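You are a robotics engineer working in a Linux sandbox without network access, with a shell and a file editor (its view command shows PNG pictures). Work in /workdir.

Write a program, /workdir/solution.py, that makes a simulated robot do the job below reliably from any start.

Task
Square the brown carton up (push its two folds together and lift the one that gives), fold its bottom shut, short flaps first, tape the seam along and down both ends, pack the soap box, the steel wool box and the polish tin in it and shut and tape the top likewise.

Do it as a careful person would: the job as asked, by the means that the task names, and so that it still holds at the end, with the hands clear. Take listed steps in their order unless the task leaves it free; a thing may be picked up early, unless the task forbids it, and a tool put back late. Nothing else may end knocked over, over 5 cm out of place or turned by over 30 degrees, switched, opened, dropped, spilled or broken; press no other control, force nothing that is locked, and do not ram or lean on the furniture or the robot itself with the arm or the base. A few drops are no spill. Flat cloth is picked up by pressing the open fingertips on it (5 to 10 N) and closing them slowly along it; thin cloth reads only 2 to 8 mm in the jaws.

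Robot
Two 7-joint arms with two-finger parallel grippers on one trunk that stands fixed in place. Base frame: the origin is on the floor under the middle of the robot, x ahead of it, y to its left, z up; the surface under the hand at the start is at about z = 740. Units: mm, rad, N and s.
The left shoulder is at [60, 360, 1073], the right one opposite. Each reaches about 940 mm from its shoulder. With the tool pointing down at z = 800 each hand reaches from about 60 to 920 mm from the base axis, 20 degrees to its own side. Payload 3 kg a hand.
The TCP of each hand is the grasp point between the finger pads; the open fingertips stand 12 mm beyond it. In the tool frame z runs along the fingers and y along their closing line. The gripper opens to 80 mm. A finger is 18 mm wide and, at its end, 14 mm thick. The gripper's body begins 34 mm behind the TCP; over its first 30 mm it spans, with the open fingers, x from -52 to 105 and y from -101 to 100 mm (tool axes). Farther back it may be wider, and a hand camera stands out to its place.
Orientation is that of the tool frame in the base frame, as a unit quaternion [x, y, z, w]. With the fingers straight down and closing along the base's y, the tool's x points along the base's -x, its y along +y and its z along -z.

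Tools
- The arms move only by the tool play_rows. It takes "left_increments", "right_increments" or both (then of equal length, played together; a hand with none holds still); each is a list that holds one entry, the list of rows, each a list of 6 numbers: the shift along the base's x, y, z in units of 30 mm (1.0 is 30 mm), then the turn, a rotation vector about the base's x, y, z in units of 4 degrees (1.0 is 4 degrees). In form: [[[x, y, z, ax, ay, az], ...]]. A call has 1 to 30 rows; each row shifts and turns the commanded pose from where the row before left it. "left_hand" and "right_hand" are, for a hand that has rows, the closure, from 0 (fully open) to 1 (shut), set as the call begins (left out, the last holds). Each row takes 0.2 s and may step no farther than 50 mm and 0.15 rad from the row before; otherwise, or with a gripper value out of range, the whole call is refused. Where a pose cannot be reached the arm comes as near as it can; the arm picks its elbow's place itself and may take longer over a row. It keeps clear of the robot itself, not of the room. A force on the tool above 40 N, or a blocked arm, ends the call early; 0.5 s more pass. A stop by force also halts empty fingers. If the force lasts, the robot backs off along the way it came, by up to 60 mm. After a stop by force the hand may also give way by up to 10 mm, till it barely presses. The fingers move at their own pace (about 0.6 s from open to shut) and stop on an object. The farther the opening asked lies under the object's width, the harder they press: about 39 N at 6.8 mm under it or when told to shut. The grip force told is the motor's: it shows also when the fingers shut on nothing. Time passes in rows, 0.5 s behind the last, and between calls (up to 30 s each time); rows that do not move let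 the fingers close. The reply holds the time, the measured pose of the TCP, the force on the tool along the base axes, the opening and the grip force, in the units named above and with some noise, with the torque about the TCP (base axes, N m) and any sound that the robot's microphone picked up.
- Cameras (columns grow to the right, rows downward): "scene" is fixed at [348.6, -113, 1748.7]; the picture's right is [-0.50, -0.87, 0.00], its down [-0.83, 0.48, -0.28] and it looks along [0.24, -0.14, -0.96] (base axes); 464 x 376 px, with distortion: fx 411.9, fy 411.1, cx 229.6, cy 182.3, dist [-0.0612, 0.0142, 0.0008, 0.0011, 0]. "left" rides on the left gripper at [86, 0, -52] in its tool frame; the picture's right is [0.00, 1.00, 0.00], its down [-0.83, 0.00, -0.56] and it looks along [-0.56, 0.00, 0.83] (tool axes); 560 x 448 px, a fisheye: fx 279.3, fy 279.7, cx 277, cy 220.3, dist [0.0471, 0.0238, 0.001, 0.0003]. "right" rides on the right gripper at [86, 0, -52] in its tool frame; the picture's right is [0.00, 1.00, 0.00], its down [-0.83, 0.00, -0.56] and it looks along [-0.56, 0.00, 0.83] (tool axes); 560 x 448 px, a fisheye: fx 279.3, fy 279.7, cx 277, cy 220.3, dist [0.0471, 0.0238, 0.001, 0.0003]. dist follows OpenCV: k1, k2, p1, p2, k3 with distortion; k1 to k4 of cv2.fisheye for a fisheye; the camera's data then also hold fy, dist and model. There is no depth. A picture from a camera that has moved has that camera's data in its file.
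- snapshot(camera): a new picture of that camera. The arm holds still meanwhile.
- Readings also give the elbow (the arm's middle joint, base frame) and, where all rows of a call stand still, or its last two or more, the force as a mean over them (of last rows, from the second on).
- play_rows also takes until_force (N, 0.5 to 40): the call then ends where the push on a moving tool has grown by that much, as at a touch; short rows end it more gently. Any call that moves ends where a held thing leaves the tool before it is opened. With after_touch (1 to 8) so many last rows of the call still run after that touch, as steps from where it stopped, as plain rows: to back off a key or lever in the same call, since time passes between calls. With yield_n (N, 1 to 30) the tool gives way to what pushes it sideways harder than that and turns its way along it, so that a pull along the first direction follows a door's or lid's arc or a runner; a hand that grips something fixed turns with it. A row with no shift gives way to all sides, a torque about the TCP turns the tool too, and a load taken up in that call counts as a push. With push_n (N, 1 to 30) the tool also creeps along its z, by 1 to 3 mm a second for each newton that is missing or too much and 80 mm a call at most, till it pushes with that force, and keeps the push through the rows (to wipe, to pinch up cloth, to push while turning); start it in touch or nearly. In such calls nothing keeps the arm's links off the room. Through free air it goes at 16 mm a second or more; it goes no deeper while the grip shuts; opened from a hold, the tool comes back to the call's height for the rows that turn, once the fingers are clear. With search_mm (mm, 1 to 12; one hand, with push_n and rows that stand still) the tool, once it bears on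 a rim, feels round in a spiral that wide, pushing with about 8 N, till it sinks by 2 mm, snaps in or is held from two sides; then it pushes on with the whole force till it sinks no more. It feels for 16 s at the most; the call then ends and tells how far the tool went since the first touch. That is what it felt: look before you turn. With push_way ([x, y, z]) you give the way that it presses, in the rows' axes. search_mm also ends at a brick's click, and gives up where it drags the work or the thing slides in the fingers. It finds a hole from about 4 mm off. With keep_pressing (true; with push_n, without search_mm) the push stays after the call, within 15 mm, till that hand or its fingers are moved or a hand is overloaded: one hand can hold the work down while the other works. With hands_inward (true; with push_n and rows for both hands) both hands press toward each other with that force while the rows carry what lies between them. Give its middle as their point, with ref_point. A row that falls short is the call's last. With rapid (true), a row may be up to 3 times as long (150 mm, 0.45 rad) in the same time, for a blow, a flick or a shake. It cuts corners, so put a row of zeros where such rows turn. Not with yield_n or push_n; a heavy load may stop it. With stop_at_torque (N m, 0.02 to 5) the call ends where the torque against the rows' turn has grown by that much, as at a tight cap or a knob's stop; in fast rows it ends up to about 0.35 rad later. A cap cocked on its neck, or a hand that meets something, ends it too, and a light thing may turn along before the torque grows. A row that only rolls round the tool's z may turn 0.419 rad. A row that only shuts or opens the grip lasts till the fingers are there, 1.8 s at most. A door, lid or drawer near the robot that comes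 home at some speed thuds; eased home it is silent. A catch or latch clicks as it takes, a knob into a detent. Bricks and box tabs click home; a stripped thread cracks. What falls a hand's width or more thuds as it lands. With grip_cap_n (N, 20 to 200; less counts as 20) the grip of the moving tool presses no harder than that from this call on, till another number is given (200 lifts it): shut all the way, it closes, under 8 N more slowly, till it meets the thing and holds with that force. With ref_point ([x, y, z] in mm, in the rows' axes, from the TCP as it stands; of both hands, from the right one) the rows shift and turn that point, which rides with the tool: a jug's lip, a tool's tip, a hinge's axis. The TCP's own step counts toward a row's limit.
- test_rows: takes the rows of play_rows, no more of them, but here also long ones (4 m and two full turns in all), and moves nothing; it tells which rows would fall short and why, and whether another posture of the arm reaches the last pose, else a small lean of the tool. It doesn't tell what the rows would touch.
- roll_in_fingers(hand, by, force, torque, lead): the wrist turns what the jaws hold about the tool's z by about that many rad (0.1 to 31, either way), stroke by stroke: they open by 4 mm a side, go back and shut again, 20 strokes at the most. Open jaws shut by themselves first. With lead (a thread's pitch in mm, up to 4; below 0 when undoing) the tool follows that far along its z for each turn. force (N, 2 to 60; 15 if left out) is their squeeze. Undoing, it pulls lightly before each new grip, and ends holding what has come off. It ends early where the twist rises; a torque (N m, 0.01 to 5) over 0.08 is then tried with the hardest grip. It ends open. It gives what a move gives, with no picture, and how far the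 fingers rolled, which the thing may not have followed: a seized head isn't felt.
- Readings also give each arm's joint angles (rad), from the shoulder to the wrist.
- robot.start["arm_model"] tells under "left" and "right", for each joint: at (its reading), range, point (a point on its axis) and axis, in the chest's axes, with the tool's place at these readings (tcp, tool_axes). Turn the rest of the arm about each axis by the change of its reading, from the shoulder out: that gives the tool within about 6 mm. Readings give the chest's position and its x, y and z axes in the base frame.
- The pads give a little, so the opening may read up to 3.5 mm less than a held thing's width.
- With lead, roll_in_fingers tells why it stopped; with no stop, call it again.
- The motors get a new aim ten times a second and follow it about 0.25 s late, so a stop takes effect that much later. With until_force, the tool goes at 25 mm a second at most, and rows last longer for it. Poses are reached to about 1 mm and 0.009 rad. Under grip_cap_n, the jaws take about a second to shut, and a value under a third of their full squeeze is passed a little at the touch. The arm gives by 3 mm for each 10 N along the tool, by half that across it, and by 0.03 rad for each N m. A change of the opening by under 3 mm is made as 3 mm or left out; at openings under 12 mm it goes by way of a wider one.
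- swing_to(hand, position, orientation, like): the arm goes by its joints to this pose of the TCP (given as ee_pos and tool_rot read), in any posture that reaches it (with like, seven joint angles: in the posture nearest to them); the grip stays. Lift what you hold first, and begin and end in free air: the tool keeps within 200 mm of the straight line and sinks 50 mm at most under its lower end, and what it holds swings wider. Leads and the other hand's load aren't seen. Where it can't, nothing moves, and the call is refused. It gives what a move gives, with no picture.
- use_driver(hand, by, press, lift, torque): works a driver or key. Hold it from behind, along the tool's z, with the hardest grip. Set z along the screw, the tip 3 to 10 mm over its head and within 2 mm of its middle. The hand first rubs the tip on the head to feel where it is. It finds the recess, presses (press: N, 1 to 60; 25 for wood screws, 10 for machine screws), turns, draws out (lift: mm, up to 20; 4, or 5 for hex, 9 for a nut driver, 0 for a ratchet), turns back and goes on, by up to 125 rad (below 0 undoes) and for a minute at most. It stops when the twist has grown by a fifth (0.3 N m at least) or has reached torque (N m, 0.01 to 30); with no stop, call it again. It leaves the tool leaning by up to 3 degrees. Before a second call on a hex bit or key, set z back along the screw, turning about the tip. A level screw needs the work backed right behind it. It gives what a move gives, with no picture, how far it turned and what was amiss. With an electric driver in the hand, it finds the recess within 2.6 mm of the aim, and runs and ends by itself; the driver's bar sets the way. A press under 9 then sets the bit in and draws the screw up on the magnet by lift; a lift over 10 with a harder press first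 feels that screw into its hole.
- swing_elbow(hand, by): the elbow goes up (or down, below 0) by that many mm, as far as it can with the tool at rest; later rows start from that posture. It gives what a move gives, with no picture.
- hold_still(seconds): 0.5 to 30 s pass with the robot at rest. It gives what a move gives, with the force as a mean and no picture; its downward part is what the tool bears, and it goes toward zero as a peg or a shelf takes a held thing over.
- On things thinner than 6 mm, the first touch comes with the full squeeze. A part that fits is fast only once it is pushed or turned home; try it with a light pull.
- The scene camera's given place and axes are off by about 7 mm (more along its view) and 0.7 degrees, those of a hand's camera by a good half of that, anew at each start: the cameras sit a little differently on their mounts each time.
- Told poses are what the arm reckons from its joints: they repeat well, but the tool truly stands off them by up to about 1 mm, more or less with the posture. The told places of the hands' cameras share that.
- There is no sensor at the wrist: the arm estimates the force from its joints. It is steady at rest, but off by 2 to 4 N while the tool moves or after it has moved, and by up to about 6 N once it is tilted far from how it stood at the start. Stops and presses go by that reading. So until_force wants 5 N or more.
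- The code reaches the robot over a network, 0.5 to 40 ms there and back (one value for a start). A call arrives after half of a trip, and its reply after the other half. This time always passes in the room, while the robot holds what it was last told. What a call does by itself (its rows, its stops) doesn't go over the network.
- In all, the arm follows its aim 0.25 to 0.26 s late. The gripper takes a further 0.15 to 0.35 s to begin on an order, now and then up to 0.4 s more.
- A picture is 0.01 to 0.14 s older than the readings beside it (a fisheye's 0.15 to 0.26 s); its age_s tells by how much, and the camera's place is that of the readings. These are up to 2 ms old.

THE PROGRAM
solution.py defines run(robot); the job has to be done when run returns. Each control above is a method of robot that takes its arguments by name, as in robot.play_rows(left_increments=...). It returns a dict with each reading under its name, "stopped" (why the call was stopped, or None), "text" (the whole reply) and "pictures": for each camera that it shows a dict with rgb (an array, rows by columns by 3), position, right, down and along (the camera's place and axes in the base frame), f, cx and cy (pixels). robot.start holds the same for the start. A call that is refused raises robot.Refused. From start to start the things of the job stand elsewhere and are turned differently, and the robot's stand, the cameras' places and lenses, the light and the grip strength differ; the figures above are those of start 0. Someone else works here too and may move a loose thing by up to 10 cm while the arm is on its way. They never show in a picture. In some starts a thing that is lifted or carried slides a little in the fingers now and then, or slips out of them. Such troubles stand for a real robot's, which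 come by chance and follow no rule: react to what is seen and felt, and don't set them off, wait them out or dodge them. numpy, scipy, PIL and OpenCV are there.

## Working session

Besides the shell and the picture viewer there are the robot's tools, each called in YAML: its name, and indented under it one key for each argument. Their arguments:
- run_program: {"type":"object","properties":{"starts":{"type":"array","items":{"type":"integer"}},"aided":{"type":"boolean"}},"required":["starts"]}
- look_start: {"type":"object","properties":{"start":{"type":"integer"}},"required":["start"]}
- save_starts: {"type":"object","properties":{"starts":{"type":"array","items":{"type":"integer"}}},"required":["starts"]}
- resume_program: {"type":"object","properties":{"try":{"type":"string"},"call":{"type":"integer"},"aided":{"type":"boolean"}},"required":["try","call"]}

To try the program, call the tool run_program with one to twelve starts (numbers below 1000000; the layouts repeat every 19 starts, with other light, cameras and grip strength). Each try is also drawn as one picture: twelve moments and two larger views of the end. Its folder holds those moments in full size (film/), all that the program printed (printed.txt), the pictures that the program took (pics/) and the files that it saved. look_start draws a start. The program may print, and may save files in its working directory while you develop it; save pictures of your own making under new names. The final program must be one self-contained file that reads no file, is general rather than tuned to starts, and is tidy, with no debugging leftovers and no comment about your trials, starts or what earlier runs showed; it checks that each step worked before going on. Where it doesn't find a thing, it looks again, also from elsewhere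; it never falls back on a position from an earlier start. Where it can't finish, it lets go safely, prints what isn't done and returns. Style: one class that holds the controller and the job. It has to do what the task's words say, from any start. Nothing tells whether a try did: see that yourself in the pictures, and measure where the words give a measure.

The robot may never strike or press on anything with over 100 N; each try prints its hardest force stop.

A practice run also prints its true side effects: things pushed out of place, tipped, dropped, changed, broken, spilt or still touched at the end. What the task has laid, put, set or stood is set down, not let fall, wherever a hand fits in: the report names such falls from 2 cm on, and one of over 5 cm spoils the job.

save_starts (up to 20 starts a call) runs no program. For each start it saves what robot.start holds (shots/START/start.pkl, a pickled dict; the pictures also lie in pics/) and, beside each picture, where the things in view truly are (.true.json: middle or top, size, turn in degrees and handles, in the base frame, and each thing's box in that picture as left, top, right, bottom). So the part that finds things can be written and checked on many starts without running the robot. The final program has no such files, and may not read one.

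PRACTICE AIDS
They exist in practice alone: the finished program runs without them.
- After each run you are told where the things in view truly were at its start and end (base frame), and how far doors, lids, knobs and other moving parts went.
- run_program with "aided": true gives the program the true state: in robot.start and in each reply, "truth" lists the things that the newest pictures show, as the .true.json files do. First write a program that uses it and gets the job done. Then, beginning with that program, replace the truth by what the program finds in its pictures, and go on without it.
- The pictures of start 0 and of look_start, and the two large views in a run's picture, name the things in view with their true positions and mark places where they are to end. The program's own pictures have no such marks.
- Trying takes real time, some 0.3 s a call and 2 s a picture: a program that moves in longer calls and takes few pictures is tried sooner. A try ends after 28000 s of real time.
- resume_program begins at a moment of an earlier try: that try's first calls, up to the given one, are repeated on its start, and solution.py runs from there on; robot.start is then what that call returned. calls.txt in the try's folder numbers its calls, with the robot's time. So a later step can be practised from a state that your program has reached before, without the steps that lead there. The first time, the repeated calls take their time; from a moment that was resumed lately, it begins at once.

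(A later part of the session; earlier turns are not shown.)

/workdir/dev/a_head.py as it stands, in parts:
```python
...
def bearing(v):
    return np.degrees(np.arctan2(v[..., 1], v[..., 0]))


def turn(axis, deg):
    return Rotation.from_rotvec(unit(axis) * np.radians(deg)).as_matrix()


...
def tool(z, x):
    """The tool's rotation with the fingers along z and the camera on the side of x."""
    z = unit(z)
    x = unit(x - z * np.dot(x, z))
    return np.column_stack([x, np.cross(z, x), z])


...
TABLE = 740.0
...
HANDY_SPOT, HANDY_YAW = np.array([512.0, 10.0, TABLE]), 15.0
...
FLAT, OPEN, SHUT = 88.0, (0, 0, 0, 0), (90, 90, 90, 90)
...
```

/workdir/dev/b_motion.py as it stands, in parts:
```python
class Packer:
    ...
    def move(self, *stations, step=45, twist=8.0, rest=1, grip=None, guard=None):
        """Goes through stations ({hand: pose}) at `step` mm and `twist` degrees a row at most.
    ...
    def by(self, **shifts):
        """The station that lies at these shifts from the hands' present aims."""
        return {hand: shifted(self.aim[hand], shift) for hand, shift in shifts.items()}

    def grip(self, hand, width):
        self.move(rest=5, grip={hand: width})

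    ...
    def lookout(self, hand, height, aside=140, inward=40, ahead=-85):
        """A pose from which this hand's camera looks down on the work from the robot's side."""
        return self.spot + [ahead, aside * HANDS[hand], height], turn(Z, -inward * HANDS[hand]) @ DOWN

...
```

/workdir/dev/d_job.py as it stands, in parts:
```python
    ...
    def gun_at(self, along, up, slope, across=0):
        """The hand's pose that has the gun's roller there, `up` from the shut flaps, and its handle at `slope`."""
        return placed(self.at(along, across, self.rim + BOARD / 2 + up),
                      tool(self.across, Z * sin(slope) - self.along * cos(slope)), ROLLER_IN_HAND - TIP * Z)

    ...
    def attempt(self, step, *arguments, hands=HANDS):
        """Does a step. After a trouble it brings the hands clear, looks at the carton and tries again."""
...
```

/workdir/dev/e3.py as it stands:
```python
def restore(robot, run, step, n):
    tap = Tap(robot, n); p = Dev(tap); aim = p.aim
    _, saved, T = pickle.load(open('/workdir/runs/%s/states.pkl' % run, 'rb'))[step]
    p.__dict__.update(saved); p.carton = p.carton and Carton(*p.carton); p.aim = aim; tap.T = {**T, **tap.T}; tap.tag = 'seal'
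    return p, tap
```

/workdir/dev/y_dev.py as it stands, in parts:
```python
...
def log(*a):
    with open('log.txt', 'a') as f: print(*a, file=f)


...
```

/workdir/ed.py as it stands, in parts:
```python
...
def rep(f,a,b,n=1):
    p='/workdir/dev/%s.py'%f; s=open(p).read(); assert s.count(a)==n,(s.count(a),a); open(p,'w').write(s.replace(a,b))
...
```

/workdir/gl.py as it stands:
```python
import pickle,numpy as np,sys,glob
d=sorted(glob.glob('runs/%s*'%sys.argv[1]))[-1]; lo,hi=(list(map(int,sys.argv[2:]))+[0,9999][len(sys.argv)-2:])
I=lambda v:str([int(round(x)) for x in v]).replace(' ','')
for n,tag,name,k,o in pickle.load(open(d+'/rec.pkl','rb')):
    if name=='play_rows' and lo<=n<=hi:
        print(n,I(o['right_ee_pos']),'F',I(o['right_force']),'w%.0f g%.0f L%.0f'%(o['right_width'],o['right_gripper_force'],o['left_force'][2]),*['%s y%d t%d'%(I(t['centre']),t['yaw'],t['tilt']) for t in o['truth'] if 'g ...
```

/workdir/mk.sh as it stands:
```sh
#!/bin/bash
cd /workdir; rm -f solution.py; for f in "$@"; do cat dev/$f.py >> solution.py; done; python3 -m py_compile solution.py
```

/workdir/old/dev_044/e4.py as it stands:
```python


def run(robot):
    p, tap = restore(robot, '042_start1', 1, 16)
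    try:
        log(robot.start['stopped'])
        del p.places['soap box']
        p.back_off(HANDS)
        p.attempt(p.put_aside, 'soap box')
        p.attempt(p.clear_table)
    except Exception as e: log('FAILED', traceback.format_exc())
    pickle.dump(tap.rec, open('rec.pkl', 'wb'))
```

```bash
cd /workdir && sed -n 331,800p dev/d_job.py; cat dev/z_final.py dev/z_run.py
```

```text
    def gun_way(self, grasp):
        """The poses that tip the nose-heavy gun on its nose, and those that carry it over the table to the carton."""
        position, rot = grasp
        nose = position + rot @ DOWN.T @ (GUN_NOSE - GUN_GRIP)
        tipping = [(nose + tipped @ (position - nose), tipped @ rot) for tipped in (turn(rot[:, 1], 7.5 * k) for k in range(5))]
        (x, y, z), rot = shifted(tipping[-1], 40 * Z)
        lane, beside = self.edge + 160, self.spot[1] - 300
        return tipping, [*[(np.array([*point, z]), rot) for point in ((x, y), (lane, y), (lane, beside))],
                         (np.array([lane, beside, z]), turn(self.across, 30) @ tool(-Z, -self.along)), self.gun_at(*GUN_READY)]

    def drag_gun(self, roll):
        """Presses on the gun's roll and draws it into the open. A gun that stands on edge lies down on the way."""
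        along, across, _ = (roll - self.carton.centre) @ turn(Z, self.carton.yaw)
        out = -self.across if abs(along) - HALF_L < -across - HALF_W else np.sign(along) * self.along
        goal = np.array([self.edge + 190, self.spot[1] - 330, roll[2]])
        on_roll = placed(roll + 10 * unit(goal - roll), tool(-out * sin(25) - Z * cos(25), out))
        self.move({'right': (self.aim['right'][0], tool(-Z, -Y))}, {'right': shifted(on_roll, 250 * Z)},
                  {'right': shifted(on_roll, 100 * Z)}, grip={'right': 0})
        with suppress(Trouble):
            self.move({'right': on_roll}, step=3, guard=7)
        self.move(self.by(right=-2.5 * Z))
        self.move(self.by(right=(goal - roll) * Y), self.by(right=goal - roll), step=8)
        self.move(self.by(right=200 * Z), {'right': self.lookout('right', 370, 350, 60)})

    def lay_gun(self, tail, way, turn_over):
        """Lifts the gun by its tail, in a grip so light that it hangs, and lays it down with its nose ahead."""
        side = np.sign(way[0])
        grasp = np.r_[(tail + 20 * way)[:2], TABLE + 27], tool(-Z, -side * way)
        yaw = 180 * ((side > 0) == turn_over)
        arc = [(np.array([self.edge + 340 - 330 * sin(swing), self.spot[1] - 340, TABLE + 30 + 290 * cos(swing)]),
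                turn(Y, -min(45, 90 - swing)) @ turn(Z, yaw) @ DOWN) for swing in range(15, 91, 5)]
        self.move({'right': shifted(grasp, 200 * Z)}, {'right': shifted(grasp, 65 * Z)}, grip={'right': HANDLE + 24})
        self.move({'right': grasp}, step=5, guard=10)
        self.clasp('right', 'gun handle', HANDLE, HANDLE - 5.5)
        self.move(self.by(right=330 * Z + 170 * way * [1, 1, 0]),
                  {'right': (arc[0][0] + [-80, 0, 50], turn(Z, yaw / 2) @ DOWN)}, {'right': shifted(arc[0], 40 * Z)}, step=20)
        self.move(*[{'right': pose} for pose in arc], step=10)
        self.set_down('right', {})
        self.move(self.by(right=200 * Z), {'right': self.lookout('right', 370, 350, 60)})

    def recover_gun(self):
        """Gets a gun that fell to lie as it should: clear of the carton, its nose ahead and its red core up."""
        dragged = False
        for _ in range(TRIES):
            pictures = []
            for aside in (350, 270, 190):
                self.move({'right': self.lookout('right', 370, aside, 0, -130)}, grip={'right': 80})
                pictures += self.look('right')
            self.settle('right')
            tail, way = self.sight_gun(pictures)
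            roll = tail + TAIL_TO_ROLL * way
            core = self.sight('tape roll', pictures, (*roll[:2], TABLE), (150, 150))
            clear = (tail + 120 * way - self.carton.centre) @ self.across < -200
            if core and clear and abs(bearing(way) - HANDY_YAW) < 45:
                self.places.update({'tape roll': core, 'gun handle': (np.r_[(tail + 65 * way)[:2], TABLE], 0)})
                return
            dragged = not (clear and (core or dragged))
            if dragged:
                self.drag_gun(roll)
            else:
                self.lay_gun(tail, way, turn_over=not core)
        raise Trouble('the tape gun does not lie right')

    def lift_gun(self):
        """Takes the gun and brings it beside the carton. Returns how its handle showed in the fingers at first."""
        def grasp():
            roll, handle = (self.places[part][0] for part in GUN_PARTS)
            lie = turn(Z, bearing(handle - roll) - bearing(GUN_HANDLE))
            return roll + lie @ GUN_GRIP, lie @ DOWN

        if not all(part in self.places for part in GUN_PARTS):
            self.recover_gun()
        self.take('right', 'tape gun', GUN_PARTS, grasp, HANDLE, 170 * Z - 30 * X)
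        self.gun_home = self.gun_home or self.aim['right']
        handle = self.handle_in_fingers()
        tipping, (lifted, *carrying, _) = self.gun_way(self.aim['right'])
        self.move(*[{'right': pose} for pose in (*tipping, lifted)], step=8, rest=0)
        self.move(*[{'right': pose} for pose in carrying], step=22, twist=6, rest=0)
        return handle

    def take_gun(self):
        handle = self.lift_gun()
        self.roll(GUN_READY, step=22, twist=6)
        if (handle ^ self.handle_in_fingers()).sum() > 0.25 * handle.sum():
            raise Trouble('the tape gun slid in the fingers')

    def stow_gun(self):
        if 'right' not in self.held and 'tape roll' not in self.places:
            self.lift_gun()
        if 'right' in self.held:
            self.put_back('right')
            self.find('tape roll', 'right')

    def roll(self, *points, step=6, twist=4.5, **options):
        """Leads the gun's roller through points (along, up, slope). Returns by how much (along, up) it ends off its aim."""
        self.move(*[{'right': self.gun_at(*point)} for point in points], step=step, twist=twist, **options)
        if abs(self.width('right') - HANDLE) > 3:
            raise Trouble('the tape gun twisted in the fingers')
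        reached, aimed = (p + rot @ ROLLER_IN_HAND for p, rot in (self.pose('right'), self.aim['right']))
        return np.array([self.along, Z]) @ (reached - aimed)

    def feel(self, along, up, slope, push):
        """Pushes the roller into a face by the vector `push` and returns the point at which it just touches."""
        aim, free = np.array([along, up]) + push, self.roll()
        for _ in range(5):
            given = self.roll((*aim, slope), step=2.5, rest=3) - free
            if -given @ unit(push) > 0.5 * np.linalg.norm(push):
                return aim + given
            aim += 0.5 * np.array(push)
        raise Trouble('the roller did not meet the carton')

    def tape(self):
        """Rolls the tape up the far wall, along the seam and down the near wall, and cuts it there."""
        end = HALF_L + BOARD + ROLLER
        self.move(self.holding(-48, 0, 26, 60, 6), step=3, rest=0)
        self.roll((95, 45, 76), (end + 10, 30, 76), step=25)
        self.roll((end + 10, -20, 76), (end + 5, -47, 76), step=5, guard=10)
        self.carton = self.carton._replace(centre=self.at(self.feel(end, -47, 76, (-7.0, 0))[0] + 1 - end, 0, 0))
        self.roll((end - 9, -47, 77), rest=3)
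        self.roll((end - 10, -30, 74), (end - 10, -12, 68), step=4, rest=0)
        self.roll((end - 5, -2, 68), (end - 1, 6, 70), (end - 9, 17, 74), (98, 19, 76), step=4, rest=0)
        top = self.feel(98, ROLLER - 1, 76, (0, -3.0))[1]
        self.roll((97, top - 2.5, 76), (60, top - 2.7, 72), step=5)
        self.move(self.by(left=16 * Z), self.holding(0, 54, 0, 46, -10), step=12, rest=0)
        self.move(self.holding(0, 54, 0, 46, 7), step=3)
        self.roll((-30, top - 3.3, 58), (-104, top - 4.7, 43), step=10)
        self.roll((-108, top + 5, 45), (-end - 3, top + 5, 50), (-end - 12, 2, 50), (-end - 10, -21, 42), rest=0)
        near = self.feel(-end, -23, 30, (3.5, 0))[0]
        self.roll((near + 4, -27, 30), (near + 4.5, -47, 30), step=4, rest=2)
        for slope in (50, 53, 56, 59):
            self.roll((near + 4, -47, slope))
            if 'snap' in self.readings['text']:
                break
        self.roll((-end - 25, -40, slope), step=10, rest=0)
        self.roll((-end - 25, 50, 70), step=25, rest=0)
        self.move(self.by(left=20 * Z), step=10, rest=0)
        self.move({**self.by(left=110 * Z + 110 * self.across), 'right': self.gun_at(*GUN_READY)}, step=25, rest=0)

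    def tape_contrast(self, picture, along, up):
        """How much the tape's track differs there from the board on both its sides; 0 if it is hidden."""
        bands = np.array([[self.at(along, middle + across, self.rim + BOARD / 2 + up) for across in range(-8, 9)]
                          for middle in (0, -42, 42)])
        track, *sides = np.median(self.tint_at(picture, bands), 1)
        return np.linalg.norm(sides - track, axis=1).min() * self.visible(picture, bands, self.boards(self.carton._replace(skew=0))).all()

    def inspect_tape(self):
        """Looks at the seam and at both ends: the tape must show all along its way."""
        pictures = self.look()
        for side in (1, -1):
            inward = -self.across * cos(35) - side * self.along * sin(35)
            view = placed(self.at(210 * side, 115, self.rim + 115), tool(inward * cos(80) - Z * sin(80), -inward), (86, 0, -64))
            self.move({'left': view, 'right': self.lookout('right', 330, 310)})
            pictures += self.look('left')
        for side, (along, up) in itertools.product((1, -1), ((114, -48), (114, -29), (114, -11), *((k, 1) for k in range(5, 110, 19)))):
            if max(self.tape_contrast(picture, side * along, up) for picture in pictures) < 0.04:
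                raise Trouble('the tape has a gap')

    def seal(self):
        self.fold_long_flaps()
        self.attempt(self.take_gun, hands=['right'])
        self.tape()
        self.attempt(self.stow_gun, hands=['right'])
        self.stand_by(self.rim + 193)
        self.locate(flaps=SHUT)
        self.inspect_tape()
        self.stand_by(self.rim + 193)

    # ---------------------------------------------------------------- packing

    def inside(self, up, end=0):
        """The left hand in the carton. Tilted, its fingers reach toward the far (1) or near (-1) end."""
        tilt = np.interp(end, [-1, 0, 1], [-18, 0, 11])
        rot = turn(self.across, -tilt) @ tool(self.across * sin(LEAN) - Z * cos(LEAN), self.across)
        return {'left': placed(self.at(1.33 * tilt, 21, BOARD + up), rot)}

    def look_inside(self, name):
        """How far along the carton a good lies in it, or None."""
        length, width, height = GOODS[name]
        self.move({**self.inside(225), 'right': self.lookout('right', 300, 330)}, step=30)
        cells = lattice(np.arange(-HALF_L, HALF_L), np.arange(-HALF_W, HALF_W), height + 2 * BOARD)
        tint = self.tint_at(self.look('left')[0], self.carton.centre + cells @ turn(Z, self.carton.yaw).T)
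        covered = cells[self.coloured(tint, LOOKS[name][0])]
        return np.median(covered[:, 0]) if len(covered) > length * width / 5 else None

    def fetch(self, name):
        """Brings a good over the carton's middle. For one that fell right beside it, the carton makes room."""
        if name not in self.places:
            self.find_fallen(name)
        if HALF_W < (self.places[name][0] - self.carton.centre) @ self.across < 235:
            self.bring_to_spot(-110 * Y)
            self.put_aside(name)
            self.stand_by(self.rim + 193)
            self.bring_to_spot()
        self.pick(name, LEAN)
        self.move(self.by(left=150 * Z), self.inside(225), self.inside(130))

    def pack(self, name, end):
        """Sets a good on the carton's floor: in the middle (end = 0), or slid to an end by opening the fingers."""
        def on_floor(toward, up=0):
            return self.inside(height - 12 + up + np.interp(toward, [-1, 0, 1], [7, 0, 4.5]), toward)

        height = GOODS[name][2]
        self.bring_to_spot()
        along = self.look_inside(name)
        if along is None:
            self.fetch(name)
        elif along * end < 12 * abs(end):
            toward = np.interp(along, [-24, 0, 15], [-1, 0, 1])
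            self.move(self.inside(130))
            self.move(on_floor(toward, 25), on_floor(toward), step=5, guard=15)
            self.clasp('left', name, GOODS[name][1])
        if 'left' in self.held:
            self.move(on_floor(end, 20), step=5, guard=15)
            self.set_down('left', on_floor(end), slack=18 if end else 9)
        if end:
            self.move(self.inside(65), self.inside(57, -end), grip={'left': 0}, step=10, twist=5)
            self.move(self.inside(height - 2, -end), step=5, guard=15, rest=0)
            self.move(self.inside(22, end / 2), step=6, twist=4)
            self.grip('left', 35)
            self.grip('left', 76)
            self.move(self.inside(32), grip={'left': 55}, step=4)
        self.move(self.inside(225), step=30, rest=0)
        self.stand_by(self.rim + 193)
        self.locate()
        along = self.look_inside(name)
        self.stand_by(self.rim + 193)
        if along is None or along * end < 68 * abs(end):
            raise Trouble(f'the {name} is not in its place in the carton')

    # ---------------------------------------------------------------- the job

    def back_off(self, hands):
        """Brings these hands clear; what they hold goes back to where they took it."""
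        with suppress(Trouble):
            self.wait(1)
        for hand in hands:
            if hand in self.held and self.width(hand) < 15:
                del self.held[hand]
        with suppress(Trouble):
            self.move(rest=5, grip={hand: self.width(hand) + 20 for hand in hands if hand not in self.held})
        with suppress(Trouble):
            self.move(self.by(**{hand: 25 * Z - 10 * self.aim[hand][1][:, 2] for hand in hands}), step=8, rest=0)
        with suppress(Trouble):
            self.move(self.by(**{hand: max(0, TABLE + 330 - self.aim[hand][0][2]) * Z for hand in hands}), step=20)
        for hand in hands:
            if hand in self.held:
                with suppress(Trouble):
                    self.move(self.by(**{hand: 120 * Z}), step=20)
                    self.put_back(hand)
        with suppress(Trouble):
            self.stand_by(370, [hand for hand in hands if hand not in self.held], aside=140 if self.carton and len(hands) > 1 else 310)

    def attempt(self, step, *arguments, hands=HANDS):
        """Does a step. After a trouble it brings the hands clear, looks at the carton and tries again."""
        for tried in range(1, TRIES + 1):
            try:
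                return step(*arguments)
            except Trouble:
                self.back_off(hands)
                if tried == TRIES:
                    raise
                if self.carton and hands is HANDS:
                    with suppress(Trouble):
                        self.locate()

    def steps(self):
        return [('looking over the table', self.survey),
                ('moving the goods out of the way', self.clear_table),
                ('sliding the carton to a free place', self.slide_flat),
                ('squaring the carton up', self.square_up),
                ('standing it bottom up', self.stand_bottom_up),
                ('folding the short bottom flaps', self.fold_short_flaps),
                ('shutting and taping the bottom', self.seal),
                ('turning the carton upright', self.turn_upright),
                ('opening its top wide', self.spread_long_flaps),
                *[(f'packing the {name}', self.pack, name, end) for name, end in zip(GOODS, (-1, 1, 0))],
                ('folding the short top flaps', self.fold_short_flaps),
                ('shutting and taping the top', self.seal)]

    def run(self):
        steps = self.steps()
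        for done, (_, *step) in enumerate(steps):
            try:
                self.attempt(*step)
            except Trouble as trouble:
                print(f'Stopped: {trouble}. Not done:', ', '.join(title for title, *_ in steps[done:]) + '.')
                return
        print('The carton is packed and taped.')


def run(robot):
    Packer(robot).run()


RESUME = dict(resume=None, first=0, last=99)
TRIES = 3


def run(robot):
    drive(robot, Dev, **RESUME)
```

```bash
cd /workdir && cat dev/y_dev.py; cat dev/e3.py; cat dev/e4.py; cat ed.py; ls runs | tail -30; nproc
```

```text
# ======================================================================== development harness
import pickle, os, time, traceback
np.set_printoptions(precision=1, suppress=True, linewidth=250)


class Tap:
    """wraps the robot: numbers and records every call"""
    def __init__(s, robot, n=0):
        s._r = robot; s.start = robot.start; s.Refused = robot.Refused; s.n = n; s.tag = ''; s.rec = []; s.T = {}; s.o = dict(robot.start); s.take(robot.start); s.owner = None
    def take(s, o):
        s.o.update(o)
        for t in o.get('truth') or []: s.T[t['name']] = t
    def __getattr__(s, name):
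        f = getattr(s._r, name)
        def g(**k):
            s.n += 1
            try: o = f(**k)
            except s.Refused as e:
                log('   REFUSED@%d' % s.n, name, e); raise
            s.take(o)
            s.rec.append((s.n, s.tag, name, k, {a: b for a, b in o.items() if a != 'pictures'}))
            if name == 'snapshot':
                c = k['camera']; pickle.dump(o, open('snap_%03d_%s.pkl' % (s.n, c), 'wb'))
            elif name != 'test_rows': s.state(o)
            return o
        return g
    def state(s, o):
        T = {t['name']: t for t in o.get('truth') or []}; c = T.get('brown carton')
        t = '%s @%d ' % (s.tag[:9], s.n)
        for h in HANDS:
            q = np.array(o[h + '_joint angles']); lim = np.array(LIM); m = np.minimum(q - lim[:, 0], lim[:, 1] - q)
            t += '%s F%s w%.0f%s ' % (h[0].upper(), str(np.round(o[h + '_force']).astype(int).tolist()).replace(' ', ''), o[h + '_width'], ' j%d:%.2f' % (m.argmin() + 1, m.min()) if m.min() < 0.2 else '')
        if c: t += '| %s y%.0f t%s ' % (str([int(v) for v in c['centre']]).replace(' ', ''), c.get('yaw'), c.get('tilt'))
        g = lambda *ns: ','.join('%d' % T['brown carton ' + n]['now'] if 'brown carton ' + n in T else '?' for n in ns)
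        t += 'B' + g(*[a + ' bottom flap' for a in ('back', 'front', 'left', 'right')]) + ' T' + g(*[a + ' top flap' for a in ('back', 'front', 'left', 'right')]) + ' W' + g('left wall')
        log(t)
        for l in o['text'].split('\n'):
            if not l.startswith(('left_', 'right_', 'chest', 't:', 'left joints', 'right joints', 'stops so', 'head pan')): log('   note:', l[:300])
LIM = [[-2.86234, 2.86234], [-1.72788, 1.72788], [-2.86234, 2.86234], [0.10472, 3.03687], [-2.86234, 2.86234], [-0.57596, 3.12414], [-3.64774, 2.07694]]


def log(*a):
    with open('log.txt', 'a') as f: print(*a, file=f)


def true_state(T):
    try:
        f, b = (np.array(T[n]['centre'], float) for n in ('brown carton', 'brown carton back wall'))
        return (f + b) / 2, T['brown carton']['yaw'] if abs(f[2] - b[2]) > 5 else bearing(f - b) + 90
    except KeyError: return np.zeros(3), 0


class Dev(Packer):
    def find(s, name, hand):
        Packer.find(s, name, hand); c, y = s.places[name]; T = s.robot.T; o = ''
        t = T.get({'tape roll': 'red tape gun', 'gun handle': 'red tape gun', 'flat carton': 'brown carton'}.get(name, name))
        if t:
            off = {'tape roll': (38, 7.5, 0), 'gun handle': (-88.5, -16.5, 0), 'flat carton': (75, 0, 0)}.get(name, (0, 0, 0))
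            o = 'err %s %.1f' % ((c - t['centre'] - turn(Z, t['yaw']) @ off)[:2], wrap(y - t['yaw'], 180) * ('tin' not in name and 'roll' not in name))
        log('   found', name, c[:2], '%.0f' % y, o)
    def measure(s, pictures, expected):
        k, m = Packer.measure(s, pictures, expected); o = ''
        if 'brown carton back wall' in s.robot.T:
            c, y = true_state(s.robot.T); o = 'err %s %.1f' % ((k.centre - c)[:2], wrap(k.yaw - y, 180))
        log('   measured', k.stance, k.centre[:2], 'y%.1f s%.1f' % (k.yaw, k.skew), np.round(k.flaps), 'm%.2f' % m, o); return k, m
    def calibrate(s):
        Packer.calibrate(s); log('   mounts', s.mounts['left'], s.mounts['right'], s.carton.skew.round(1), (s.carton.centre - true_state(s.robot.T)[0])[:2] if s.robot.T else '')
    def survey(s):
        Packer.survey(s); log('   spot', s.spot, 'missing', set(LOOKS) - set(s.places), 'aside', *[v[:2] for v in s.aside.values()])
    def feel(s, *a):
        r = Packer.feel(s, *a); log('   felt', r - a[:2]); return r
    def find_fallen(s, name):
        Packer.find_fallen(s, name); log('   fallen', name, *s.places[name], s.robot.T.get(name, {}).get('centre'), s.robot.T.get(name, {}).get('tilt'))
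    def look_inside(s, name):
        a = Packer.look_inside(s, name); log('   inside', name, a and round(a)); return a
    def handle_in_fingers(s):
        m = Packer.handle_in_fingers(s); b = getattr(s, 'hm', m); s.hm = m; log('   handle', m.sum(), 'changed %.3f' % ((m ^ b).sum() / m.sum()), 'end row', np.nonzero(m.sum(1) > 20)[0].max()); return m
    def tape_contrast(s, p, a, u):
        v = Packer.tape_contrast(s, p, a, u); s.tc[a, u] = max(v, s.tc.get((a, u), 0)); return v
    def inspect_tape(s):
        s.tc = {}
        try: Packer.inspect_tape(s)
        finally: log('   contrast', *['%.0f' % (100 * v) for v in s.tc.values()])
    def back_off(s, hands):
        import sys; log('TROUBLE', sys.exc_info()[1]); s.robot.snapshot(camera='scene'); Packer.back_off(s, hands)


def drive(robot, cls, resume=None, first=0, last=99):
    states = {}; tap = Tap(robot); p = cls(tap)
    if resume:
        states = pickle.load(open('/workdir/runs/%s_start%s/states.pkl' % (resume, os.getcwd().split('start')[-1].split('_')[0]), 'rb'))
        tap.n, saved, T = states[first]; p.__dict__.update(saved); p.carton = p.carton and Carton(*p.carton); tap.T = {**T, **tap.T}
    try:
        for i, (_, f, *a) in enumerate(p.steps()):
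            if i < first: continue
            states[i] = pickle.loads(pickle.dumps((tap.n, {k: v and tuple(v) if k == 'carton' else v for k, v in p.__dict__.items() if k not in ('robot', 'readings')}, tap.T)))
            log('== step %d %s %s after call %d t=%.0f' % (i, f.__name__, a, tap.n, tap.o['t']))
            if i > last: break
            tap.tag = f.__name__
            p.attempt(f, *a)
        else: log('== step 99 DONE t=%.0f' % tap.o['t'])
    except Exception as e:
        log('FAILED', traceback.format_exc()[-900:] if not isinstance(e, Trouble) else e)
    pickle.dump(states, open('states.pkl', 'wb')); pickle.dump(tap.rec, open('rec.pkl', 'wb'))
    return p


def _sg(s, pictures):
    r = Packer.sight_gun(s, pictures); t = s.robot.T.get('red tape gun', {}); log('   gun', r[0], (r[1] * 100).round(), 'true', t.get('centre'), t.get('handles'), t.get('yaw'), t.get('tilt')); return r
Dev.sight_gun = _sg


def restore(robot, run, step, n):
    tap = Tap(robot, n); p = Dev(tap); aim = p.aim
    _, saved, T = pickle.load(open('/workdir/runs/%s/states.pkl' % run, 'rb'))[step]
    p.__dict__.update(saved); p.carton = p.carton and Carton(*p.carton); p.aim = aim; tap.T = {**T, **tap.T}; tap.tag = 'seal'
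    return p, tap


def views(p):
    pictures = []
    for aside in (350, 270, 190):
        p.move({'right': p.lookout('right', 370, aside, 0, -130)}, grip={'right': 80}); pictures += p.look('right')
    return pictures


def run(robot):
    p, tap = restore(robot, '045_start14', 7, 254)
    try:
        roll, handle = (p.places[k][0] for k in GUN_PARTS); lie = turn(Z, bearing(handle - roll) - bearing(GUN_HANDLE))
        p.carton = p.carton._replace(flaps=SHUT)
        del p.places['tape roll']
        p.grip('right', 50)
        p.move(p.by(right=-60 * p.across), p.by(right=-80 * p.across + 250 * Z), {'right': p.gun_at(0, 150, 60, -250)}, {'right': p.lookout('right', 370, 300, 0)}, step=20)
        p.attempt(p.stow_gun, hands=['right'])
    except Exception as e: log('FAILED', traceback.format_exc()[-300:])
    pickle.dump(tap.rec, open('rec.pkl', 'wb'))
"""from ed import *; rep('d_job', old, new)"""
def rep(f,a,b,n=1):
    p='/workdir/dev/%s.py'%f; s=open(p).read(); assert s.count(a)==n,(s.count(a),a); open(p,'w').write(s.replace(a,b))
def block(f,a,b,new):
    p='/workdir/dev/%s.py'%f; s=open(p).read(); i=s.index(a); j=s.index(b,i) if b else len(s); open(p,'w').write(s[:i]+new+s[j:])
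038_start26
038_start3
038_start30
038_start37
039_start37
040_start37
041_start37
042_start1
042_start30
042_start37
042_start5
043_start1
044_start1
044_start10
044_start37
044_start5
045_start13
045_start14
045_start15
045_start16
045_start2
045_start4
045_start6
045_start8
046_start6
047_start6
048_start6
049_start6
050_start14
051_start14
2
```

```bash
cd /workdir && cut -c1-200 runs/051_start14/log.txt | tail -70; cat off.py; cat m2.py | head -120
```

```text
seal @255 L F[-1,1,-1] w80 R F[0,-4,7] w50 | [493,85,866] y-164 t90 B90,90,90,90 T0,0,?,0 W89
seal @256 L F[-1,-1,0] w80 R F[2,-4,7] w50 | [493,85,866] y-164 t90 B90,90,90,90 T0,0,?,0 W89
seal @257 L F[0,-2,2] w80 R F[-2,-1,2] w50 | [493,85,866] y-164 t90 B90,90,90,90 T0,0,?,0 W89
seal @258 L F[0,0,0] w80 R F[-1,1,1] w80 | [493,85,866] y-164 t90 B90,90,90,90 T0,0,?,0 W89
seal @260 L F[0,0,-1] w80 R F[-1,-1,0] w80 | [493,85,866] y-164 t90 B90,90,90,90 T0,0,?,0 W89
seal @262 L F[0,0,-1] w80 R F[0,-1,1] w80 | [493,85,866] y-164 t90 B90,90,90,90 T0,0,?,0 W89
seal @264 L F[0,0,0] w80 R F[0,-1,1] w80 | [493,85,866] y-164 t90 B90,90,90,90 T0,0,?,0 W89
   gun [ 277.8 -296.7  721.1] [ 74. -52.  44.] true [394.0, -360.0, 769.0] [[309.0, -317.0, 769.0]] -37.0 0
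seal @265 L F[-2,0,0] w80 R F[-1,0,1] w46 j4:0.00 | [493,85,866] y-164 t90 B90,90,90,90 T0,0,?,0 W89
   note: right hand out of reach, approached as far as the arm can: row 6 (row 6: joint 2, 4 at its end (1 is at the shoulder); short by 17.0 mm and 0.0 rad)
TROUBLE a pose was out of reach
seal @267 L F[-2,0,0] w80 R F[-1,0,1] w46 j4:0.01 | [493,85,866] y-164 t90 B90,90,90,90 T0,0,?,0 W89
seal @268 L F[-2,0,0] w80 R F[-1,0,1] w66 j4:0.01 | [493,85,866] y-164 t90 B90,90,90,90 T0,0,?,0 W89
seal @269 L F[-2,0,0] w80 R F[-1,-1,-1] w66 j4:0.05 | [493,85,866] y-164 t90 B90,90,90,90 T0,0,?,0 W89
seal @270 L F[-2,0,1] w80 R F[-2,0,1] w66 | [493,85,866] y-164 t90 B90,90,90,90 T0,0,?,0 W89
seal @271 L F[0,0,0] w80 R F[0,0,1] w80 | [493,85,866] y-164 t90 B90,90,90,90 T0,0,?,0 W89
seal @272 L F[0,0,1] w80 R F[-2,-1,1] w80 | [493,85,866] y-164 t90 B90,90,90,90 T0,0,?,0 W89
seal @273 L F[1,1,2] w80 R F[-2,-1,1] w80 | [493,85,866] y-164 t90 B90,90,90,90 T0,0,?,0 W89
seal @275 L F[-2,0,1] w80 R F[-2,-2,1] w80 | [493,85,866] y-164 t90 B90,90,90,90 T0,0,?,0 W89
seal @277 L F[-1,0,0] w80 R F[-2,-1,1] w80 | [493,85,866] y-164 t90 B90,90,90,90 T0,0,?,0 W89
seal @279 L F[-1,0,-1] w80 R F[-1,0,0] w80 | [493,85,866] y-164 t90 B90,90,90,90 T0,0,?,0 W89
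   gun [ 271.1 -284.7  785.4] [ 79. -61.  -9.] true [394.0, -360.0, 769.0] [[309.0, -317.0, 769.0]] -37.0 0
seal @280 L F[0,-1,1] w80 R F[-1,0,0] w46 j4:0.00 | [493,85,866] y-164 t90 B90,90,90,90 T0,0,?,0 W89
   note: right hand out of reach, approached as far as the arm can: row 6 (row 6: joint 2, 4 at its end (1 is at the shoulder); short by 23.0 mm and 0.0 rad)
TROUBLE a pose was out of reach
seal @282 L F[-1,0,1] w80 R F[-1,0,0] w46 j4:0.00 | [493,85,866] y-164 t90 B90,90,90,90 T0,0,?,0 W89
seal @283 L F[-1,0,0] w80 R F[-1,0,0] w66 j4:0.00 | [493,85,866] y-164 t90 B90,90,90,90 T0,0,?,0 W89
seal @284 L F[-1,-1,0] w80 R F[-2,-1,0] w66 j4:0.04 | [493,85,866] y-164 t90 B90,90,90,90 T0,0,?,0 W89
seal @285 L F[-3,0,2] w80 R F[-1,0,0] w66 j4:0.19 | [493,85,866] y-164 t90 B90,90,90,90 T0,0,?,0 W89
seal @286 L F[-1,-2,1] w80 R F[-2,0,2] w80 | [493,85,866] y-164 t90 B90,90,90,90 T0,0,?,0 W89
seal @287 L F[-1,0,0] w80 R F[0,0,0] w80 | [493,85,866] y-164 t90 B90,90,90,90 T0,0,?,0 W89
seal @288 L F[1,0,-1] w80 R F[-1,1,1] w80 | [493,85,866] y-164 t90 B90,90,90,90 T0,0,?,0 W89
seal @290 L F[-1,-1,0] w80 R F[-2,0,2] w80 | [493,85,866] y-164 t90 B90,90,90,90 T0,0,?,0 W89
seal @292 L F[0,0,0] w80 R F[0,-1,2] w80 | [493,85,866] y-164 t90 B90,90,90,90 T0,0,?,0 W89
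seal @294 L F[-1,1,1] w80 R F[0,-1,1] w80 | [493,85,866] y-164 t90 B90,90,90,90 T0,0,?,0 W89
   gun [ 269.9 -284.9  781.2] [ 80. -60.  -5.] true [394.0, -360.0, 769.0] [[309.0, -317.0, 769.0]] -37.0 0
seal @295 L F[2,-2,2] w80 R F[-2,0,0] w46 j4:0.01 | [493,85,866] y-164 t90 B90,90,90,90 T0,0,?,0 W89
   note: right hand out of reach, approached as far as the arm can: row 6 (row 6: joint 2, 4 at its end (1 is at the shoulder); short by 23.0 mm and 0.0 rad)
TROUBLE a pose was out of reach
seal @297 L F[2,-2,2] w80 R F[-2,0,1] w46 j4:0.01 | [493,85,866] y-164 t90 B90,90,90,90 T0,0,?,0 W89
seal @298 L F[2,-2,2] w80 R F[-2,0,1] w66 j4:0.01 | [493,85,866] y-164 t90 B90,90,90,90 T0,0,?,0 W89
seal @299 L F[2,-2,2] w80 R F[-1,0,-1] w66 j4:0.05 | [493,85,866] y-164 t90 B90,90,90,90 T0,0,?,0 W89
seal @300 L F[0,-1,3] w80 R F[-2,-1,1] w66 j4:0.20 | [493,85,866] y-164 t90 B90,90,90,90 T0,0,?,0 W89
seal @301 L F[0,-1,0] w80 R F[-1,1,2] w80 | [493,85,866] y-164 t90 B90,90,90,90 T0,0,?,0 W89
seal @302 L F[-1,0,2] w80 R F[-2,0,2] w80 | [493,85,866] y-164 t90 B90,90,90,90 T0,0,?,0 W89
seal @303 L F[0,1,0] w80 R F[-1,-1,1] w80 | [493,85,866] y-164 t90 B90,90,90,90 T0,0,?,0 W89
seal @305 L F[0,0,2] w80 R F[0,0,1] w80 | [493,85,866] y-164 t90 B90,90,90,90 T0,0,?,0 W89
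seal @307 L F[0,-2,0] w80 R F[-3,-3,1] w80 | [493,85,866] y-164 t90 B90,90,90,90 T0,0,?,0 W89
seal @309 L F[0,-1,1] w80 R F[-2,-1,0] w80 | [493,85,866] y-164 t90 B90,90,90,90 T0,0,?,0 W89
   gun [ 269.7 -285.2  781.2] [ 79. -60.  -9.] true [394.0, -360.0, 769.0] [[309.0, -317.0, 769.0]] -37.0 0
seal @310 L F[-1,0,-1] w80 R F[-2,-1,0] w46 j4:0.00 | [493,85,866] y-164 t90 B90,90,90,90 T0,0,?,0 W89
   note: right hand out of reach, approached as far as the arm can: row 6 (row 6: joint 2, 4 at its end (1 is at the shoulder); short by 24.0 mm and 0.0 rad)
TROUBLE a pose was out of reach
seal @312 L F[-1,0,-1] w80 R F[-2,-1,1] w46 j4:0.00 | [493,85,866] y-164 t90 B90,90,90,90 T0,0,?,0 W89
seal @313 L F[-1,0,-1] w80 R F[-2,-1,1] w66 j4:0.00 | [493,85,866] y-164 t90 B90,90,90,90 T0,0,?,0 W89
seal @314 L F[-1,1,-1] w80 R F[-2,0,0] w66 j4:0.05 | [493,85,866] y-164 t90 B90,90,90,90 T0,0,?,0 W89
seal @315 L F[-1,1,0] w80 R F[-1,0,0] w66 j4:0.19 | [493,85,866] y-164 t90 B90,90,90,90 T0,0,?,0 W89
seal @316 L F[-2,1,2] w80 R F[-1,1,1] w80 | [493,85,866] y-164 t90 B90,90,90,90 T0,0,?,0 W89
seal @317 L F[-1,-2,0] w80 R F[-1,-1,2] w80 | [493,85,866] y-164 t90 B90,90,90,90 T0,0,?,0 W89
FAILED ine 186, in play
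    self.call(self.robot.play_rows, stations[-1], **arguments)
    ~~~~~~~~~^^^^^^^^^^^^^^^^^^^^^^^^^^^^^^^^^^^^^^^^^^^^^^^^^
  File "solution.py", line 171, in call
    raise Trouble(self.readings['stopped'] or 'a pose was out of reach')
<run_path>.Trouble: a pose was out of reach

"""offline helper: from off import *; p=at('043_start1'); pic=p.pic(n)"""
import pickle,glob,numpy as np,types
np.set_printoptions(precision=1,suppress=True,linewidth=200)
exec(''.join(open(f'/workdir/dev/{f}.py').read() for f in open('/workdir/parts').read().split()))
class Off(Packer):
    def __init__(s,run,step=None):
        s.runname=run; s.rec=pickle.load(open(f'runs/{run}/rec.pkl','rb'))
        first=[o for *_,o in s.rec if 'left_ee_pos' in o][0]
        Packer.__init__(s,types.SimpleNamespace(start=first))
        if step is not None:
            s.__dict__.update(pickle.load(open(f'runs/{run}/states.pkl','rb'))[step][1]); s.carton=s.carton and Carton(*s.carton)
    def pic(s,n):
        s.T={}
        for k,_,_,_,o in s.rec:
            if k<=n: s.readings.update(o); s.T.update({t['name']:t for t in o.get('truth') or []})
        o=pickle.load(open(glob.glob(f'runs/{s.runname}/snap_{n:03d}_*')[0],'rb')); (c,p),=o['pictures'].items()
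        return s.develop(c,p)
import m1,sys
from multiprocessing import Pool
import io,contextlib
def f(a):
    b=io.StringIO()
    with contextlib.redirect_stdout(b): m1.go(a[0],a[1:],only=True)
    return b.getvalue()
if __name__=='__main__':
    with Pool(2) as p:
        for o in p.map(f,eval(sys.argv[1])): print(o,end='')
```

```bash
cd /workdir && python3 - <<'E'
from ed import *
rep('d_job',"if core and clear and abs(bearing(way) - HANDY_YAW) < 45:","if core and clear and -100 < bearing(way) < 60:")
rep('d_job',"""        grasp = np.r_[(tail + 20 * way)[:2], TABLE + 27], tool(-Z, -side * way)
""","""        lean = np.interp(tail[0], [260, 340], [20, 0])  # near the trunk the hand can't point straight down
        grasp = np.r_[(tail + 20 * way)[:2], TABLE + 27], turn(Y, lean) @ tool(-Z, -side * way)
""")
rep('d_job',"""        self.attempt(self.stow_gun, hands=['right'])
        self.stand_by""","""        with suppress(Trouble):  # the seam holds even if the gun doesn't get back
            self.attempt(self.stow_gun, hands=['right'])
        self.stand_by""")
rep('d_job',"""                ('shutting and taping the top', self.seal)]""","""                ('shutting and taping the top', self.seal),
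                ('putting the tape gun back', self.stow_gun)]""")
E
cat > dev/e4.py <<'E'


def run(robot):
    p, tap = restore(robot, '045_start14', 7, 254)
    try:
        p.carton = p.carton._replace(flaps=SHUT)
        del p.places['tape roll']
        p.grip('right', 60)
        p.move(p.by(right=-60 * p.across), p.by(right=-150 * p.across), p.by(right=-150 * p.across + 250 * Z), {'right': p.gun_at(0, 150, 60, -300)}, {'right': p.lookout('right', 370, 300, 0)}, step=20)
        p.attempt(p.stow_gun, hands=['right'])
    except Exception as e: log('FAILED', traceback.format_exc()[-300:])
    pickle.dump(tap.rec, open('rec.pkl', 'wb'))
E
./mk.sh $(cat parts) y_dev e3 e4; grep -n "@25[0-4] " runs/050_start14/log.txt | cut -c1-150; python3 gl.py 050_start14 250 256
```

```text
55:seal @251 L F[-1,-2,1] w80 R F[-1,0,-5] w22 | [493,85,866] y-164 t90 B90,90,90,? T0,0,0,? W89
56:seal @252 L F[-1,-2,0] w80 R F[-2,-1,-4] w22 | [493,85,866] y-164 t90 B90,90,90,? T0,0,0,? W89
57:seal @253 L F[-1,0,0] w80 R F[0,-4,6] w22 | [493,85,866] y-164 t90 B90,90,90,? T0,0,0,? W89
58:seal @254 L F[-1,-1,0] w80 R F[1,-4,9] w22 | [493,85,866] y-164 t90 B90,90,90,? T0,0,0,? W89
251 [529,-331,900] F [-1,0,-5] w22 g43 L1 [559,-312,874] y3 t24   
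252 [538,-290,899] F [-2,-1,-4] w22 g43 L0 [563,-265,874] y16 t24   
253 [613,-98,882] F [0,-4,6] w22 g42 L0 [596,-97,841] y-156 t86   
254 [624,-89,851] F [1,-4,9] w22 g43 L0 [596,-90,818] y-158 t89 ): the force on the tool passed   
```

resume_program:
  try: "050_start14"
  call: 254
  aided: true

```text
start 14: the program ran to its end; ended at 557 s after 25 calls; force stops 1, the hardest at 44 N; side effects: none; picture: runs/052_start14/film.png
truly, at the start (base frame, mm): brown carton middle [560.0, -55.0, 742.0], turned -90.0 degrees; soap box middle [726.0, 125.0, 757.0], turned 179.0 degrees; brown carton inside top [515.0, -55.0, 818.0], turned -90.0 degrees; steel wool box middle [590.0, 234.0, 760.0], turned -121.0 degrees; polish tin middle [598.0, 101.0, 756.0], turned -130.0 degrees; brown carton back top flap middle [649.0, -205.0, 751.0], turned to 0.0 degrees (shut 90.0, open 0.0); brown carton back wall middle [560.0, -205.0, 751.0], turned to 178.0 degrees (shut 90.0, open 0.0); brown carton back bottom flap middle [471.0, -205.0, 751.0], turned to 0.0 degrees (shut 90.0, open 0.0); brown carton front top flap middle [649.0, -55.0, 742.0], turned to 0.0 degrees (shut 90.0, open 0.0); brown carton left top flap middle [645.0, -20.0, 748.0], turned to 0.0 degrees (shut 90.0, open 0.0); brown carton left wall middle [560.0, -20.0, 748.0], turned to 2.0 degrees (shut 90.0, open 0.0); brown carton front bottom flap middle [471.0, -55.0, 742.0], turned to 0.0 degrees (shut 90.0, open 0.0); carton leaflet middle [889.0, -130.0, 873.0], turned -90.0 degrees; brown carton left bottom flap middle [475.0, -20.0, 748.0], turned to 0.0 degrees (shut 90.0, open 0.0); red tape gun middle [624.0, -436.0, 769.0], turned 10.0 degrees; orange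 cloth middle [813.0, 330.0, 766.0], its own corners [[887.0, 293.0, 743.0], [803.0, 378.0, 743.0], [715.0, 385.0, 743.0], [812.0, 206.0, 743.0]], 28% lying open
truly, at the end (base frame, mm): brown carton middle [493.0, 85.0, 866.0], turned -164.0 degrees; soap box middle [576.0, 362.0, 757.0], turned 179.0 degrees; brown carton inside top [514.0, 11.0, 911.0], turned -164.0 degrees; steel wool box middle [459.0, 478.0, 760.0], turned -1.0 degrees; polish tin middle [452.0, 358.0, 756.0], turned -85.0 degrees; red tape gun middle [624.0, -434.0, 769.0], turned 11.0 degrees; brown carton front bottom flap middle [503.0, 48.0, 917.0], turned to 90.3 degrees (shut 90.0, open 0.0); brown carton right bottom flap middle [443.0, -10.0, 913.0], turned to 90.1 degrees (shut 90.0, open 0.0); brown carton left bottom flap middle [584.0, 32.0, 913.0], turned to 90.0 degrees (shut 90.0, open 0.0); brown carton back bottom flap middle [524.0, -26.0, 917.0], turned to 90.2 degrees (shut 90.0, open 0.0); brown carton right wall middle [406.0, -20.0, 866.0], turned to 89.5 degrees (shut 90.0, open 0.0); brown carton left wall middle [621.0, 42.0, 866.0], turned to 89.5 degrees (shut 90.0, open 0.0); brown carton back wall middle [534.0, -63.0, 866.0], turned to 90.5 degrees (shut 90.0, open 0.0); brown carton front top flap middle [493.0, 85.0, 778.0], turned to 0.5 degrees (shut 90.0, open 0.0); brown carton right top flap middle [406.0, -20.0, 782.0], turned to 0.0 degrees (shut 90.0, open 0.0); brown carton left top flap middle [621.0, 42.0, 782.0], turned to -0.0 degrees (shut 90.0, open 0.0)
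truly, parts that move: brown carton back top flap turns from 90 (shut) to 0 (open) degrees: 0 at the start, 0 to 0.6 on the way, 0.6 at the end; brown carton back wall turns from 90 (shut) to 0 (open) degrees: 178 at the start, 90.5 to 178 on the way, 90.5 at the end; brown carton back bottom flap turns from 90 (shut) to 0 (open) degrees: 0 at the start, 0 to 90.2 on the way, 90.2 at the end; brown carton front top flap turns from 90 (shut) to 0 (open) degrees: 0 at the start, 0 to 0.5 on the way, 0.5 at the end; brown carton left top flap turns from 90 (shut) to 0 (open) degrees: 0 at the start, 0 to 0 on the way, -0 at the end; brown carton left wall turns from 90 (shut) to 0 (open) degrees: 2 at the start, 2 to 89.5 on the way, 89.5 at the end; brown carton front bottom flap turns from 90 (shut) to 0 (open) degrees: 0 at the start, 0 to 90.3 on the way, 90.3 at the end; brown carton left bottom flap turns from 90 (shut) to 0 (open) degrees: 0 at the start, 0 to 90 on the way, 90 at the end
```

```bash
cd /workdir && cut -c1-170 runs/052_start14/log.txt | grep -v "^seal"; python3 gl.py 052_start14 250 300
```

```text
   gun [ 279.  -297.7  720.9] [ 75. -53.  39.] true [394.0, -360.0, 769.0] [[309.0, -317.0, 769.0]] -37.0 0
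   found tape roll [ 428.6 -373.9] 15 err [-0.3  3. ] 0.0
   found gun handle [ 314.3 -320.8] 142 err [ 0.9 -0.9] -0.7
   handle 45692 changed 0.066 end row 423
   found tape roll [ 655.6 -416.8] 15 err [-4.3  2.6] 0.0
255 [624,-88,835] F [0,-4,7] w60 g0 L-1   
256 [582,-272,1186] F [1,-4,7] w60 g0 L2   
257 [427,-289,1110] F [-1,0,1] w60 g0 L0 [394,-360,769] y-37 t0   
258 [382,-339,1109] F [0,0,0] w80 g0 L-1 [394,-360,769] y-37 t0   
260 [382,-259,1109] F [0,-1,1] w80 g0 L-1 [394,-360,769] y-37 t0   
262 [382,-179,1109] F [-1,-2,1] w80 g0 L1 [394,-360,769] y-37 t0   
265 [324,-354,939] F [-1,0,1] w80 g0 L-0 [394,-360,769] y-37 t0   
268 [356,-351,834] F [-1,-1,1] w46 g0 L0 [394,-360,769] y-37 t0   
269 [355,-351,770] F [-2,0,2] w46 g0 L0 [394,-360,769] y-37 t0   
270 [355,-351,770] F [0,0,2] w22 g42 L0 [395,-358,769] y-36 t0   
272 [388,-374,900] F [-1,-2,-1] w22 g43 L0 [423,-378,881] y-35 t30   
273 [538,-290,899] F [-2,1,-5] w22 g43 L1 [564,-265,881] y16 t29   
274 [630,-450,899] F [-2,1,-4] w22 g43 L1 [657,-427,880] y12 t32   
275 [591,-458,771] F [-1,-1,-2] w22 g43 L2 [624,-434,771] y12 t1   
276 [591,-458,771] F [0,-1,1] w48 g0 L2 [624,-434,769] y11 t0   
277 [591,-458,810] F [-1,0,0] w48 g0 L2 [624,-434,769] y11 t0   
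278 [561,-458,940] F [-1,0,1] w48 g0 L0 [624,-434,769] y11 t0   
```

```bash
cd /workdir && sed -n '250,262p' runs/050_start14/calls.txt | cut -c1-200; echo; sed -n '250,260p' runs/052_start14/calls.txt | cut -c1-200; wc -l runs/05[012]*/calls.txt; tail -5 runs/050_start14/log.txt | cut -c1-200
```

```text
250 495.5 s snapshot
251 500.6 s play_rows
252 502.3 s play_rows
253 508.8 s play_rows
254 510.1 s play_rows

250 495.5 s snapshot
251 500.6 s play_rows
252 502.3 s play_rows
253 508.8 s play_rows
254 505.1 s play_rows
255 507.8 s play_rows
256 514.3 s play_rows
257 518.4 s play_rows
258 519.5 s play_rows
259 519.6 s snapshot
260 520.7 s play_rows
  254 runs/050_start14/calls.txt
  317 runs/051_start14/calls.txt
  279 runs/052_start14/calls.txt
  850 total
FAILED ^^^^^
  File "solution.py", line 171, in call
    raise Trouble(self.readings['stopped'] or 'a pose was out of reach')
<run_path>.Trouble: stopped in row 4 (right hand): the force on the tool passed its limit at 53 N (the readings are from after the stop); the commanded pose is now the measured one
```

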